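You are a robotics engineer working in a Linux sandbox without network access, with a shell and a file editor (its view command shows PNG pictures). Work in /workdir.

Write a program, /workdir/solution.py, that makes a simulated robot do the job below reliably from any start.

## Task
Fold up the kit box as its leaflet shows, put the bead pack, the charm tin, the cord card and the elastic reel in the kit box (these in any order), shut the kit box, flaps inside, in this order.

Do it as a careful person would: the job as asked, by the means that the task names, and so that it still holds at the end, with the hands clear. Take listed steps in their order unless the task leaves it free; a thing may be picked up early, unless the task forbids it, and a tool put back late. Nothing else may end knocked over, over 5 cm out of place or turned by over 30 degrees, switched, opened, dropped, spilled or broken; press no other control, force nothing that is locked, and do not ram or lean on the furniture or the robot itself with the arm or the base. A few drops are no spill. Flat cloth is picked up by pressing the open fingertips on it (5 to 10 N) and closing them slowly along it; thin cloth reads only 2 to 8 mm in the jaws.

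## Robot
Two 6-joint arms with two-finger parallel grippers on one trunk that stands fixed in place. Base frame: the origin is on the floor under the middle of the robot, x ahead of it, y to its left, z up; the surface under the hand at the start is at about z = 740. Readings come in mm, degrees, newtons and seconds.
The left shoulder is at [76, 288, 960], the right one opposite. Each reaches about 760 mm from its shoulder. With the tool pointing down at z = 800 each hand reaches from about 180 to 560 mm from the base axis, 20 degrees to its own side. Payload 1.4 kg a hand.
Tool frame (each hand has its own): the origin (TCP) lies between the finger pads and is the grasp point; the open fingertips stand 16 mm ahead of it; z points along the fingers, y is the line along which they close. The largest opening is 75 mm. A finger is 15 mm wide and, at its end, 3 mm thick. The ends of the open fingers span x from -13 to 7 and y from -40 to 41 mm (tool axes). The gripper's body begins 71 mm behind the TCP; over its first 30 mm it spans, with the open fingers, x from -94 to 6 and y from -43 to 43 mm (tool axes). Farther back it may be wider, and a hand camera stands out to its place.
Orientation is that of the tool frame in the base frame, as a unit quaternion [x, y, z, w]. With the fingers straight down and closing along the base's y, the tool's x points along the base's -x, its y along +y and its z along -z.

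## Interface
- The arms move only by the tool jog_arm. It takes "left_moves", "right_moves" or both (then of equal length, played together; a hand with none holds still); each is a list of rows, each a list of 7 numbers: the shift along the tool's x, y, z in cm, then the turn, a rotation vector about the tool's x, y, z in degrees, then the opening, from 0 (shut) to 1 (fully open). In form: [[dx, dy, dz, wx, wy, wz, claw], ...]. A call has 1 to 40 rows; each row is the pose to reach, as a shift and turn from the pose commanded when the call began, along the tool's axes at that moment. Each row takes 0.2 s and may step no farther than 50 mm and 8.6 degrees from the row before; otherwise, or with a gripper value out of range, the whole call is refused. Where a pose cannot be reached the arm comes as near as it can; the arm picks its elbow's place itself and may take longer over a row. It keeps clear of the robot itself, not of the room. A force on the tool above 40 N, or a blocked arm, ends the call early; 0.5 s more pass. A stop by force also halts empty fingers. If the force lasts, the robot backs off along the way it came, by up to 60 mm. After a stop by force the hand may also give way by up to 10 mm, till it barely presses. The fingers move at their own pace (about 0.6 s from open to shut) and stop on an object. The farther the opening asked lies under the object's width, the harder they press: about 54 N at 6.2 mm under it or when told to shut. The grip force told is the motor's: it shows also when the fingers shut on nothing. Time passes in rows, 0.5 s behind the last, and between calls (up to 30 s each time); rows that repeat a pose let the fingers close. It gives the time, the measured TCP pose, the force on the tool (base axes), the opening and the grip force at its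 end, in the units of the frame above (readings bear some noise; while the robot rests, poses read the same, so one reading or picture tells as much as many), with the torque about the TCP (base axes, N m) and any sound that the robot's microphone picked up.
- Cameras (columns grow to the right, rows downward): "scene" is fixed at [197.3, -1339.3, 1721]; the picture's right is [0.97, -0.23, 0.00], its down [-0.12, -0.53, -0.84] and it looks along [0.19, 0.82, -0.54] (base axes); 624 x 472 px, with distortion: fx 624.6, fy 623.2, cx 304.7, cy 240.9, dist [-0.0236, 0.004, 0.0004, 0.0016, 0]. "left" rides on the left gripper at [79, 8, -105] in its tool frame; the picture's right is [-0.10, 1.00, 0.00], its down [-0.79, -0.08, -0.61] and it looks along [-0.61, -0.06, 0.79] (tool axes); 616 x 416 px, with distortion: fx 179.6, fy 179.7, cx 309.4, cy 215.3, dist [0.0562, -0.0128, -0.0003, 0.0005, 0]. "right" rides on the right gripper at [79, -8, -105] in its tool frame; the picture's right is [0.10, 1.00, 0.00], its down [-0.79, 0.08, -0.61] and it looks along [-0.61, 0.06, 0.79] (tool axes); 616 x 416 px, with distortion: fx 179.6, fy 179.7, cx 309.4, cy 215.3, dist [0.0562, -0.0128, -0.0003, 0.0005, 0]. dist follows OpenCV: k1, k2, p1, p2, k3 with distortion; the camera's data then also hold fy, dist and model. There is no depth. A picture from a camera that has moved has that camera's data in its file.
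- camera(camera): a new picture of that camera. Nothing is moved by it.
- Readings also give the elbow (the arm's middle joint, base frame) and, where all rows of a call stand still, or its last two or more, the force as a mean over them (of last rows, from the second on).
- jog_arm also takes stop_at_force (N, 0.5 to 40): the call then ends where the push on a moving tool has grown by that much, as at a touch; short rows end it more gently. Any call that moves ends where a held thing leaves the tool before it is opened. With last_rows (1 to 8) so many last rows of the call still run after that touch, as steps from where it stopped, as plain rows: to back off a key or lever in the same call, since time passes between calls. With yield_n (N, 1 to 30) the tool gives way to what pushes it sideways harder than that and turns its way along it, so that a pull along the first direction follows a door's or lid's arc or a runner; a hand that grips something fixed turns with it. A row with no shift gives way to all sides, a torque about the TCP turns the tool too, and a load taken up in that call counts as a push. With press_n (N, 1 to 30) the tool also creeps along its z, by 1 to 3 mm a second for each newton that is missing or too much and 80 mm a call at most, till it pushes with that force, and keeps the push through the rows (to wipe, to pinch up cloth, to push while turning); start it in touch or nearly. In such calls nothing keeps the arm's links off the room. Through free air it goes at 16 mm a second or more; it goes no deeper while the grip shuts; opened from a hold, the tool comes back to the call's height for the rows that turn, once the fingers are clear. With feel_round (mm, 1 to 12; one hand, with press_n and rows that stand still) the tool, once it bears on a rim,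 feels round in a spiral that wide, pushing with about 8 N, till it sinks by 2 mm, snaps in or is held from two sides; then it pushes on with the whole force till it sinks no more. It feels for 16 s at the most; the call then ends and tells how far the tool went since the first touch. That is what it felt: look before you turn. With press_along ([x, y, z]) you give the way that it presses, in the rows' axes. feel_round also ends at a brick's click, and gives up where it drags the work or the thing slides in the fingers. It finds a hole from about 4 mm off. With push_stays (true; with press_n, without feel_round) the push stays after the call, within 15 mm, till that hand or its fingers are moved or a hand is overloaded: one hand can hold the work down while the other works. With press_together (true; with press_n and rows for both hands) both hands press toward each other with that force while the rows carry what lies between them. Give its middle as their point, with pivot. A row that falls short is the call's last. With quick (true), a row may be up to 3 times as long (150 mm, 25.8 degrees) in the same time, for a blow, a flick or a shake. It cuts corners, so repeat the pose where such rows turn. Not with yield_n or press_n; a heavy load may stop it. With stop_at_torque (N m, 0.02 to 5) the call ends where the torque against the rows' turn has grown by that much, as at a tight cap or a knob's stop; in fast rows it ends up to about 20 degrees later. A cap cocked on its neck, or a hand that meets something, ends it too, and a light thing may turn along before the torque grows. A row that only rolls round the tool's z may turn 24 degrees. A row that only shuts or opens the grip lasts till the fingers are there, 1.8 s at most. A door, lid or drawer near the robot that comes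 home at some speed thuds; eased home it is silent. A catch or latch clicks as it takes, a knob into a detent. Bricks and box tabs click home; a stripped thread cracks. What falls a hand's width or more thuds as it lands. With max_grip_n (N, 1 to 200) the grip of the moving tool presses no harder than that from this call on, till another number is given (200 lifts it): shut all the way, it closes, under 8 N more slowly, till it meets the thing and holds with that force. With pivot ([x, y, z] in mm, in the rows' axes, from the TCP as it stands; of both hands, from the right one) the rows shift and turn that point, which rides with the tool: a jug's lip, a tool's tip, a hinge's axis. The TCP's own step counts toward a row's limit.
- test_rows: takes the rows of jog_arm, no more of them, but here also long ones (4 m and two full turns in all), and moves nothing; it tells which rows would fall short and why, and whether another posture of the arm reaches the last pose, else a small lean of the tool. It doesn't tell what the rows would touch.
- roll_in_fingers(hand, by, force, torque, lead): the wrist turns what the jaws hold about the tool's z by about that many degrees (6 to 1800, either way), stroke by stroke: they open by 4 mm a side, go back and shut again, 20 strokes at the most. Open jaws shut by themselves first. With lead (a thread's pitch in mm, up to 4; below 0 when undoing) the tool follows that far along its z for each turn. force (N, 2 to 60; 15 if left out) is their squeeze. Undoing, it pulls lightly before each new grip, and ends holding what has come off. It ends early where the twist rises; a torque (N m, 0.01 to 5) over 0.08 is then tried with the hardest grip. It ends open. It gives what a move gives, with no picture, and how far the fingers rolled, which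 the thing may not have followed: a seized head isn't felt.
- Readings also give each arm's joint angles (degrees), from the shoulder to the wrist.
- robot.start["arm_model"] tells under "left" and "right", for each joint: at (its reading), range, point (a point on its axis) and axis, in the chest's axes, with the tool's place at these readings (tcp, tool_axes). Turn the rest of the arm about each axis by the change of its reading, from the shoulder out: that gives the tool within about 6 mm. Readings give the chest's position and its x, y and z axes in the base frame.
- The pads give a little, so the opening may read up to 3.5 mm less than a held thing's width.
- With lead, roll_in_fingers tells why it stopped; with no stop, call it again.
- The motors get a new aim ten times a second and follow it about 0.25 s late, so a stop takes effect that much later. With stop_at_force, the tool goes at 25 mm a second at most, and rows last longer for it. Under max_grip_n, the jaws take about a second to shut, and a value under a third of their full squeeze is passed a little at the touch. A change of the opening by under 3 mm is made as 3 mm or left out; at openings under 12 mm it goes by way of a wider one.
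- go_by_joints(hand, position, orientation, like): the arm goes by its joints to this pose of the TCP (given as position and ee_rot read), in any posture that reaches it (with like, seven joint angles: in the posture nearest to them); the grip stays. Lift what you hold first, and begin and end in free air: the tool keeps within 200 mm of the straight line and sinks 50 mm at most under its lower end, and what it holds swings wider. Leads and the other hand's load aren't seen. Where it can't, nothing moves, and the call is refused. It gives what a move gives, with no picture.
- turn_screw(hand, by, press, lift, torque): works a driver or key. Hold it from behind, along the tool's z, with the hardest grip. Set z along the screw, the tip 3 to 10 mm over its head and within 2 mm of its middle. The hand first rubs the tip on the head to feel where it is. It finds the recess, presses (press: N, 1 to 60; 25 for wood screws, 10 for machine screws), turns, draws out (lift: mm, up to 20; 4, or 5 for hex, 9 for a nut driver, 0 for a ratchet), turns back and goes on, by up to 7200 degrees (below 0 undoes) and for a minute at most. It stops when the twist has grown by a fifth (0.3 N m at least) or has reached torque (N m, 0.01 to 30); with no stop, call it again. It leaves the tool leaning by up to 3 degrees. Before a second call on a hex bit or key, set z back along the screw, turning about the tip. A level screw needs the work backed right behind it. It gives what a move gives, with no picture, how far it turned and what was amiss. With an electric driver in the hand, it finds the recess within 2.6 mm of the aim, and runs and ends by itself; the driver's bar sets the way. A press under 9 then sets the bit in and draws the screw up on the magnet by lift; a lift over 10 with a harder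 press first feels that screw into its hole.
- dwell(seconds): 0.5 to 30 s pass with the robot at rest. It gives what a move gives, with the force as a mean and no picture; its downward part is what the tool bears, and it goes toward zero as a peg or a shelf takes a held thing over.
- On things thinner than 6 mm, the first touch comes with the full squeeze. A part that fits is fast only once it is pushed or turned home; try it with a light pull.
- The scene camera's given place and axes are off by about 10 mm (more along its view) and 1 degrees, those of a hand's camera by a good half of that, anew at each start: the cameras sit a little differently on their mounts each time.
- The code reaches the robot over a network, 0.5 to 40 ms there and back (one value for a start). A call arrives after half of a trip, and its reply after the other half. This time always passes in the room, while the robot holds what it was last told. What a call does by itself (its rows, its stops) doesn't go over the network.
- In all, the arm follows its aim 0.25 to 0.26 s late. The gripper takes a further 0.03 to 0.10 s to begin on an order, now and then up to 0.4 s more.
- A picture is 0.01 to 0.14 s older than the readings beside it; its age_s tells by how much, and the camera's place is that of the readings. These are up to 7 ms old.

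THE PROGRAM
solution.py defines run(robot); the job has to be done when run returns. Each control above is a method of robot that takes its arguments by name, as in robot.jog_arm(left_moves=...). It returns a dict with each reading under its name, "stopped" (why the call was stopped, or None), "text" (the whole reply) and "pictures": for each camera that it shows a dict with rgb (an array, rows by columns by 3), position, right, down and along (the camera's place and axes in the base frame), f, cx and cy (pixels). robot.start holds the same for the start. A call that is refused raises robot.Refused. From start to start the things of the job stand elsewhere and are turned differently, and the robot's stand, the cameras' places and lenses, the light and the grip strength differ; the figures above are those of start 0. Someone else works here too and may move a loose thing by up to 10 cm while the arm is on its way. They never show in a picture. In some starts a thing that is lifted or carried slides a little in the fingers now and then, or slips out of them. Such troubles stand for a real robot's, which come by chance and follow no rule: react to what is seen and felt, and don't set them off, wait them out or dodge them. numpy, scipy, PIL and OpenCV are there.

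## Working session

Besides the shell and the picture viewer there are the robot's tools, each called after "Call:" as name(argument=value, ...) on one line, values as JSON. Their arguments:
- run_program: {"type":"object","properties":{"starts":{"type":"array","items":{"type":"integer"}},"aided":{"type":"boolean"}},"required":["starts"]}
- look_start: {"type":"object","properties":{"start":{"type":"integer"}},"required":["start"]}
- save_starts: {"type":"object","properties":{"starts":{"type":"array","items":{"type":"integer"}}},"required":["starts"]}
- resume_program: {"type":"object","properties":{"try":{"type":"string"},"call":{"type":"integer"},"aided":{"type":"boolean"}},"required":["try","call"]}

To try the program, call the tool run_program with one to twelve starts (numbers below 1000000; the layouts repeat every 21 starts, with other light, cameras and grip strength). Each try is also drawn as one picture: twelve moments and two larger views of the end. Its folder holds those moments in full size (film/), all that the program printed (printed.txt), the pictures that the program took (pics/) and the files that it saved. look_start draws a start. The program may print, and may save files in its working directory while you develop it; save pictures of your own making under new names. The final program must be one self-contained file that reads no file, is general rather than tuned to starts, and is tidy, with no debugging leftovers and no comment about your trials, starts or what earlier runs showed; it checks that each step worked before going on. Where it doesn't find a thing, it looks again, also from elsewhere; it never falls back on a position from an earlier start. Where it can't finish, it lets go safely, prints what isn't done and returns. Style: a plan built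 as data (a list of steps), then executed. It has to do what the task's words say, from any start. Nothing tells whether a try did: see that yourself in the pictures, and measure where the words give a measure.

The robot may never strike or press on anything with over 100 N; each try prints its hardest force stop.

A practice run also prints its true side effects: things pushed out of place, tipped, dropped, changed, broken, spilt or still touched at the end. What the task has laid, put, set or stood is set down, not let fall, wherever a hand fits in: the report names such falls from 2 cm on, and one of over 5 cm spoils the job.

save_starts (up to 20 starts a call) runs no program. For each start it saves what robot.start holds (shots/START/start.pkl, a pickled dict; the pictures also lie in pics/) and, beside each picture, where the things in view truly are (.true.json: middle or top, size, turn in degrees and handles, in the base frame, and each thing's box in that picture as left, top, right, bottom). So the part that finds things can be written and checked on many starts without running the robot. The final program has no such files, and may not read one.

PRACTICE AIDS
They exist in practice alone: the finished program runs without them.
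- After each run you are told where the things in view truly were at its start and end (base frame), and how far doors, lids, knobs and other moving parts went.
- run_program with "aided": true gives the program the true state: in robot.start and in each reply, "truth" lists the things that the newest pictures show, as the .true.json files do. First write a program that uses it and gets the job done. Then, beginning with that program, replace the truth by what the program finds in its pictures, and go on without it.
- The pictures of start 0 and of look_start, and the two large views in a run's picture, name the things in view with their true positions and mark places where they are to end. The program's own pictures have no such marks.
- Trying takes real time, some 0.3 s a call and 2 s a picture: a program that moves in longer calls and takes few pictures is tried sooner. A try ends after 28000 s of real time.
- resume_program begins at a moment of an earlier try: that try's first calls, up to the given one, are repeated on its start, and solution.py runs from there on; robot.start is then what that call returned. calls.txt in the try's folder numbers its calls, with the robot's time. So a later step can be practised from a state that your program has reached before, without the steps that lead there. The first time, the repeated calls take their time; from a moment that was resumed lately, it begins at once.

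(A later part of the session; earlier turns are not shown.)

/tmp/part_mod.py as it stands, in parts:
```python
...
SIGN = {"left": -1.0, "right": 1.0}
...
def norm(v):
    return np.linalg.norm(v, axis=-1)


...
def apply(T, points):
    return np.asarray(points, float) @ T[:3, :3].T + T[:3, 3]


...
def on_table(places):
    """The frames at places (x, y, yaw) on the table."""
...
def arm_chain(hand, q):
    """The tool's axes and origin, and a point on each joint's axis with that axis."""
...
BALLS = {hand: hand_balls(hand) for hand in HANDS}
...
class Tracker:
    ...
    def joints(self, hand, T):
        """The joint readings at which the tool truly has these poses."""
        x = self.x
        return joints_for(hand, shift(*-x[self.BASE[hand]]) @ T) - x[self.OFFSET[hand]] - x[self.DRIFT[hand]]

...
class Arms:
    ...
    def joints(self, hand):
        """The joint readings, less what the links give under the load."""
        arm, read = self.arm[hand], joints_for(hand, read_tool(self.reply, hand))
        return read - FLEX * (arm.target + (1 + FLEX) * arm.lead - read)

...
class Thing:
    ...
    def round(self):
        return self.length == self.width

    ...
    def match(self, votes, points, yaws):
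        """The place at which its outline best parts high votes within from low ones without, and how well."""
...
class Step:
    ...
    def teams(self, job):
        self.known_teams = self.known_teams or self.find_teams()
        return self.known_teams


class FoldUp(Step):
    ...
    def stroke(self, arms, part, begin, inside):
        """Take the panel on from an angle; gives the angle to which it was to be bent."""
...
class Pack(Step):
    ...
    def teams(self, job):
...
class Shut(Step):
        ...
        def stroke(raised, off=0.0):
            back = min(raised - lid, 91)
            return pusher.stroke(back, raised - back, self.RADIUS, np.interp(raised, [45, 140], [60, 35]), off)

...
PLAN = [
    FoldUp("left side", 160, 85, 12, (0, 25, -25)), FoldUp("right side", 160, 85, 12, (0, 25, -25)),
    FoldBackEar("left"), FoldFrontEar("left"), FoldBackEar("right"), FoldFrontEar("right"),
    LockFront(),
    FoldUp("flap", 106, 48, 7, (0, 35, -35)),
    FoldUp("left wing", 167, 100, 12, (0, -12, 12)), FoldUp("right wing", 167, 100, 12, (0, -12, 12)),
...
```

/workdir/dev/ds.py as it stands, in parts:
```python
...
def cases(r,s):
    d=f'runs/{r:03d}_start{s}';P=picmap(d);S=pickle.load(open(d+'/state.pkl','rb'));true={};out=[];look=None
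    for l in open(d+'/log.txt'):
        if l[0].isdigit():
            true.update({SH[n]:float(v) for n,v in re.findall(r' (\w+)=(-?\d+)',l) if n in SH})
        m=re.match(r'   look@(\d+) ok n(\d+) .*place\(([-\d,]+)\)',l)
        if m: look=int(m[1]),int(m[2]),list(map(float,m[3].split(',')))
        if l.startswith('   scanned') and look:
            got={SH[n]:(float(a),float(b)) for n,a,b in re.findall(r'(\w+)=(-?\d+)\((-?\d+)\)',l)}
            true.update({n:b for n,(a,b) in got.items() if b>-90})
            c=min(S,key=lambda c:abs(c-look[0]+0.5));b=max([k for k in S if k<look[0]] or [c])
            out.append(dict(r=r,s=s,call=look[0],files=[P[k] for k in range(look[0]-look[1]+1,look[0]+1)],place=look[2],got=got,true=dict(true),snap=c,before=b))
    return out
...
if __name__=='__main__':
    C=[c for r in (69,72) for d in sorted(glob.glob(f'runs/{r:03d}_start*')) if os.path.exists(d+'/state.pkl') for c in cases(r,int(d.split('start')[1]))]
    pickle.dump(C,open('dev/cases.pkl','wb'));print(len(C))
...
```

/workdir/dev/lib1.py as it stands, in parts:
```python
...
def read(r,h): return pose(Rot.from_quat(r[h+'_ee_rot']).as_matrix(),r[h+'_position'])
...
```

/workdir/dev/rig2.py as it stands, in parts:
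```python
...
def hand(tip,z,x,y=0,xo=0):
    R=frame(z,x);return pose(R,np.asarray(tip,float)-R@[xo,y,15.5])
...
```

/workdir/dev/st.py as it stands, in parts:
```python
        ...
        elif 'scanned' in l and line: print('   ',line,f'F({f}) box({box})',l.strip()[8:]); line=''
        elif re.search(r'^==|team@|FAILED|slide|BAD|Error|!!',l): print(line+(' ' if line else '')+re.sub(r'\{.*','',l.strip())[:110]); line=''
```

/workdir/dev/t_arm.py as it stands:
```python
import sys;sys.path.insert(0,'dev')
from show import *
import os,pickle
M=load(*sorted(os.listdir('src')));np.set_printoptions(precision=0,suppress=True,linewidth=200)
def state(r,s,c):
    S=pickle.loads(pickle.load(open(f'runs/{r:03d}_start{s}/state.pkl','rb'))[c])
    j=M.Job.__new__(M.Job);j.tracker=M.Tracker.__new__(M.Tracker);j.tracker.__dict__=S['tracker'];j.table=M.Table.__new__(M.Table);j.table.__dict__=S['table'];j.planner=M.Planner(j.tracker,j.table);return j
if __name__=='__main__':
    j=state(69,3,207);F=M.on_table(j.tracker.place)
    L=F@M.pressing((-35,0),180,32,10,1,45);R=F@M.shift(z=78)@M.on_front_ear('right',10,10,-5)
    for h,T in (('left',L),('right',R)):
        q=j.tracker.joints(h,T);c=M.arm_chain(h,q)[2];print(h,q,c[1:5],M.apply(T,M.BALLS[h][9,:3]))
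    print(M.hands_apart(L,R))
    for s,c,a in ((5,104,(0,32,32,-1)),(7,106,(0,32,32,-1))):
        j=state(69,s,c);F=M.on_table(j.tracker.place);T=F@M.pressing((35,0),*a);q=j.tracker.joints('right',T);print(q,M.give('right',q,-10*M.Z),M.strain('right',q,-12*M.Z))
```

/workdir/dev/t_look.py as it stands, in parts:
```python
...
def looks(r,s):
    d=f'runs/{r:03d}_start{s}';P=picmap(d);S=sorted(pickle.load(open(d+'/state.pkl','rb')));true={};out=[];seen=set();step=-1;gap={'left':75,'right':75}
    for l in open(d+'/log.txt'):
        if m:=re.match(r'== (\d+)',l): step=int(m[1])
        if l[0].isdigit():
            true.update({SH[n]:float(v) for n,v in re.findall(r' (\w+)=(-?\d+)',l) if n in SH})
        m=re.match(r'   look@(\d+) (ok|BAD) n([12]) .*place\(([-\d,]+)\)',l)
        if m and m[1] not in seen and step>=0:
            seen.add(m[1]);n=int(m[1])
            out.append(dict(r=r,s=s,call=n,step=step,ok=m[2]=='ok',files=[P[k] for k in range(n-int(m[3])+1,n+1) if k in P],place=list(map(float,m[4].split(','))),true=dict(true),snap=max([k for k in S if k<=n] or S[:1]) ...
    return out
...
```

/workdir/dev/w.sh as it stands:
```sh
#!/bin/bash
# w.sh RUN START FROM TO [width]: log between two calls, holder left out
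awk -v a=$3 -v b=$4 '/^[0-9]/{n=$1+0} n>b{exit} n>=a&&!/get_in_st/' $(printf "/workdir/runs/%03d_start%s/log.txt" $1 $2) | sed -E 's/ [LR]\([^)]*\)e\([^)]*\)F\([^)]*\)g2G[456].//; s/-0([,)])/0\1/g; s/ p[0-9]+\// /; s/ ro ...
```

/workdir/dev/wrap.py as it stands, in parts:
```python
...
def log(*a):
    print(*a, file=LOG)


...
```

```bash
cd /workdir && grep "team@" runs/073_start109/log.txt | sed -n 7p; grep "team@" runs/073_start118/log.txt | sed -n 4p; grep -B3 "^== 3\|^== 6" runs/073_start118/log.txt runs/073_start109/log.txt | grep -o "place([^)]*)" | head -3; grep -c "W[0-9]" runs/073_start*/log.txt | tr '\n' ' '; cat > /tmp/g.py <<'E'
import sys,ast;sys.path.insert(0,'dev')
from ds import *
def pts(t,h,T):
    R,o,C,A=M.arm_chain(h,t.joints(h,T));b=t.x[t.BASE[h]];C=C+b;ax=A[4]*M.SIGN[h]
    return np.vstack([M.apply(T,M.BALLS[h][:,:3]),C[3],C[4]-70*ax,(C[2]+3*C[3])/4]),np.r_[M.BALLS[h][:,3],38,36,30]
names=['body']*6+['neck']*3+['cam','boom','boom','fin','fin','fin','knuckle','housing','fore']
for r in (72,73):
 for d in sorted(glob.glob(f'runs/{r:03d}_start*')):
  s=int(d.split('start')[1]);L=open(d+'/log.txt').read().split('\n')
  for i,l in enumerate(L):
    if m:=re.match(r'== (\d+)',l): st=M.PLAN[int(m[1])]
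    if (m:=re.match(r'   team@(\d+) (\[.*\]) margin',l)) and len(T:=ast.literal_eval(m[2]))==2:
        t=state(r,s,int(m[1])).tracker;F=M.on_table(t.place)
        key=lambda p:(p.hand[0],[a if isinstance(a,str) else np.round(a).astype(int).tolist() for a in p.stroke.args])
        team=[x for x in st.teams(None) if [key(p) for p in x]==T]
        if not team: continue
        a,b=team[0];best=[]
        for A,B in zip(*np.broadcast_arrays(a.poses,b.poses)):
            (p,u),(q,v)=pts(t,a.hand,F@A),pts(t,b.hand,F@B);D=M.norm(p[:,None]-q)-u[:,None]-v;k=np.unravel_index(D.argmin(),D.shape);best.append((round(D.min()),names[k[0]],names[k[1]]))
        rest='\n'.join(L[i+1:]);rest=re.split(r'\n==|team@',rest)[0]
        ev=[w for w in('leant','40 N','blocked','OOR') if w in rest]
        if min(best)[0]<22 or ev: print(r,s,m[1],M.PLAN.index(st),min(best),ev)
E
python3 /tmp/g.py
```

```text
   team@214 [('r', [-1, 35, 25]), ('l', ['left', 90, 28, 42])] margin 10
   team@133 [('l', ['left', 40, 10]), ('r', [[35, 0], 0, 32, 10, -1])] margin 10
place(399,31,-67)
place(429,116,-131)
place(386,76,-83)
runs/073_start106/log.txt:0 runs/073_start108/log.txt:0 runs/073_start109/log.txt:0 runs/073_start110/log.txt:0 runs/073_start111/log.txt:0 runs/073_start117/log.txt:0 runs/073_start118/log.txt:0 runs/073_start121/log.txt:0 runs/073_start122/log.txt:0 runs/073_start124/log.txt:0 72 10 179 5 (20, 'housing', 'fore') []
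72 10 199 5 (17, 'housing', 'fore') ['OOR']
72 10 214 5 (17, 'housing', 'fore') []
72 10 236 5 (17, 'housing', 'fore') []
72 10 250 6 (28, 'cam', 'body') ['40 N']
72 10 473 10 (-6, 'body', 'housing') ['leant']
72 12 369 10 (20, 'body', 'housing') []
72 14 351 10 (-11, 'body', 'housing') ['leant']
72 14 479 15 (47, 'body', 'body') ['blocked']
72 3 127 2 (98, 'cam', 'housing') ['blocked']
72 3 143 2 (67, 'cam', 'housing') ['blocked']
72 3 158 2 (98, 'cam', 'body') ['blocked']
72 3 469 10 (-4, 'body', 'housing') ['blocked']
72 3 484 10 (-5, 'body', 'housing') ['blocked']
72 3 510 10 (-3, 'body', 'housing') ['blocked']
72 3 525 10 (-4, 'body', 'housing') ['blocked']
72 7 163 3 (35, 'body', 'body') ['blocked']
72 7 521 10 (13, 'cam', 'housing') []
72 8 349 10 (-14, 'body', 'housing') ['leant']
73 106 391 10 (-10, 'body', 'housing') []
73 108 392 10 (-1, 'body', 'housing') ['leant', 'blocked']
73 108 422 10 (-1, 'body', 'housing') ['leant', 'blocked']
73 108 450 10 (11, 'body', 'housing') []
73 109 214 6 (55, 'cam', 'fin') ['40 N']
73 109 332 6 (34, 'body', 'body') ['leant', 'blocked']
73 109 382 6 (28, 'body', 'body') ['40 N']
73 110 422 10 (-14, 'body', 'housing') ['leant']
73 111 424 10 (-1, 'body', 'housing') ['blocked']
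73 111 479 10 (-6, 'body', 'housing') []
73 118 133 3 (43, 'body', 'body') ['40 N']
73 118 390 10 (-9, 'body', 'housing') []
73 121 578 10 (-10, 'body', 'housing') []
73 122 131 2 (98, 'cam', 'body') ['blocked']
73 124 420 10 (-13, 'body', 'housing') []
73 124 523 15 (48, 'body', 'body') ['blocked']
```

```bash
cd /workdir
bash dev/w.sh 73 108 163 177 200; grep "team@" runs/073_start{108,110,111,106,118,121,122,124}/log.txt | grep "'r', \['right', [0-9]*, [0-9]*\]), ('l'" | cut -c14-120 | grep -v "right', [124][05], [12][04]\]" ; bash dev/w.sh 73 122 476 489 150
```

```text
163 approach/rise L(-62,-58,103)e(1,1,0)g12 R(39,0,102)e(1,-1,-1)
164 approach/travel L(-34,-2,102)e(1,-2,-2) R(129,88,103)e(0,1,0)
   look@166 ok n2 fit100,130 place(394,154,-77) off(-2,-1,0;0.9)
167 hold L(-34,-2,10)e(1,-2,-2)
168 hold L(-35,-4,4)e(0,-4,2)F(0,0,-2)
169 hold L(-35,-3,3)e(0,-3,2)F(0,0,-7)
170 hold L(-35,-2,3)e(0,-2,2)F(0,0,-11)
171 p1725 L(-36,-2,3)e(-1,-2,2)F(0,0,-11) R(129,85,10)e(1,-2,-2)
172 p1728 L(-36,-2,3)e(-1,-2,2)F(0,0,-11) R(84,88,10)e(4,-3,-2)F(-1,-1,0) rbe=35
173 p1728 L(-36,-4,3)e(-1,-4,2)F(0,0,-11) R(84,78,16)e(24,16,-10)F(0,-1,0) rbe=49 RS=93
174 p1728 L(-36,-11,3)e(-1,-11,2)F(0,0,-11) R(98,48,25)e(24,23,-3)F(1,-1,0) rbe=53 box(1,-16,-1;-10;t0)
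175 p1728 L(-36,-12,3)e(-1,-12,1)F(0,0,-11) R(104,40,29)e(15,23,1)F(1,0,0) rbe=58 RS=84 box(0,-17,-1;-11;t0)
176 p1729 L(-36,-12,3)e(-1,-12,1)F(0,0,-11) R(65,68,21)e(4,0,-2) RS=92 box(0,-17,-1;-11;t0)
177 review/rise L(-36,-13,105)e(1,-1,2) R(68,69,99)e(3,1,-4) rbe=29 RS=84 box(-2,-19,0;-11;t0)
   look@179 BAD n2 fit12,97 place(394,154,-77) 
   look@179 ok n2 fit103,114 place(376,151,-88) off(0,-1,0;-0.1)
   scanned RS=82(84) rbe=28(29)
   FAILED it stands at 28 degrees
t108/log.txt:   team@162 [('r', ['right', 0, 18]), ('l', [[-35, 0], 180, 32, 10, 1])] margin 8
t108/log.txt:   team@186 [('r', ['right', 50, 18]), ('l', [[-35, 0], 180, 32, 32, 1])] margin 11
t110/log.txt:   team@165 [('r', ['right', 0, 18]), ('l', [[-35, 0], 180, 32, 10, 1])] margin 9
t110/log.txt:   team@197 [('r', ['right', 50, 18]), ('l', [[-35, 0], 180, 32, 32, 1])] margin 11
t111/log.txt:   team@159 [('r', ['right', 0, 18]), ('l', [[-35, 0], 180, 32, 10, 1])] margin 7
t111/log.txt:   team@181 [('r', ['right', 50, 18]), ('l', [[-35, 0], 180, 32, 32, 1])] margin 11
t106/log.txt:   team@169 [('r', ['right', 50, 0]), ('l', [[-35, 0], 180, 32, 10, 1])] margin 11
t118/log.txt:   team@169 [('r', ['right', 25, 18]), ('l', [[-35, 0], 180, 32, 10, 1])] margin 10
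t121/log.txt:   team@216 [('r', ['right', 25, 18]), ('l', [[-35, 0], 180, 32, 10, 1])] margin 10
t122/log.txt:   team@194 [('r', ['right', 50, 18]), ('l', [[-35, 0], 180, 32, 10, 1])] margin 11
t124/log.txt:   team@163 [('r', ['right', 50, 0]), ('l', [[-35, 0], 180, 32, 10, 1])] margin 11
476 take/travel L(-29,224,205)e(1,-2,7)g40 R(191,-253,104)e(3,-1,-1)g75
477 take R(189,-253,92)e(1,-1,-3)g75
   spot charm tin 530,-112,0 true 532,-113,81
479 take/go_down R(187,-254,51)e(1,-2,-1)g75
   spot charm tin 530,-111,0 true 532,-113,81
481 take/go_down R(187,-254,29)e(1,-3,-1)g67
482 take R(184,-256,3)e(-2,-4,2)F(0,0,-2)g67
   spot charm tin 529,-105,0 true 532,-113,81
483 take R(186,-243,10)e(1,3,5)g67
484 take R(188,-241,11)e(3,5,6)g39G10
485 p2024 R(181,-245,38)e(-3,0,-27)g18 !! stopped in row 3 (right hand): the held thing left the tool; the commanded pose is now the measured one
488 p2024 L(-29,225,206)e(1,-1,7)g40 R(182,-245,60)e(-3,1,-5)
   FAILED it is not between the fingers
489 let_go L(-31,224,206)e(-1,-1,0)g75 R(181,-243,61)e(0,1,1)
```

```bash
cd /workdir && bash dev/w.sh 73 111 499 514 330 | grep -v "look@"; bash dev/w.sh 73 111 538 542 330| grep -v "look@"; bash dev/w.sh 73 121 609 612 330
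```

```text
500 take/travel L(6,119,199)e(0,-1,0)g40 R(113,-229,104)e(0,-3,0)g74
501 take R(114,-227,96)e(1,-1,1)g74
   spot bead pack 447,-30,58 true 449,-29,-121
503 take/go_down R(109,-229,51)e(-1,-1,-1)g74
   spot bead pack 445,-28,58 true 449,-29,-121
505 take/go_down R(107,-227,29)e(-1,-1,-1)g74
506 take R(103,-229,5)e(-5,-3,4)F(0,0,-2)g74
   spot bead pack 447,-30,58 true 449,-29,-121
507 take R(105,-232,5)e(-5,-4,-2)g74
508 take R(108,-230,7)e(-3,-2,1)g58G16
509 p2024 R(109,-230,63)e(-1,-2,-3)g58G16
510 travel L(8,93,199)e(-1,-2,0)g40 R(-43,-27,64)e(-1,-2,-2)g58G17
512 view/rise R(-45,-32,57)e(-2,-6,-133)g58G16 !! right hand OOR: row 1 (row 1: the arm would meet the other arm; short by 26.0 mm and 0.0 degrees)
   FAILED a pose was out of reach
538 take R(110,-231,11)e(2,0,3)g58G15
539 p2024 R(109,-232,63)e(1,-2,-3)g58G16
540 travel L(7,104,200)e(-1,5,0)g75 R(-28,-46,61)e(14,-21,-4)g58G16 !! stopped in row 22 (left hand): the arm was blocked (arm near the other arm); the commanded pose is now the measured one
   FAILED stopped in row 22 (left hand): the arm was blocked (arm near the other arm); the commanded pose is now the measured one
609 take R(169,-272,10)e(0,1,4)g75
610 take R(170,-273,10)e(1,1,4)g57G14
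611 p2024 R(168,-273,63)e(-1,0,-3)g57G14
612 travel L(-14,41,197)e(0,-1,0)g40 R(-28,-35,63)e(14,-12,-3)g57G15 !! right hand OOR: row 12 (row 12: the arm would meet the other arm; short by 16.0 mm and 3.0 degrees)
```

```bash
cd /workdir && wc -l src/*.py
```

```text
   215 src/a_geometry.py
   128 src/b_card.py
   381 src/c_vision.py
   222 src/d_motion.py
   124 src/e_scene.py
   158 src/f_planner.py
   119 src/g_strokes.py
   259 src/h_job.py
   538 src/i_steps.py
  2144 total
```

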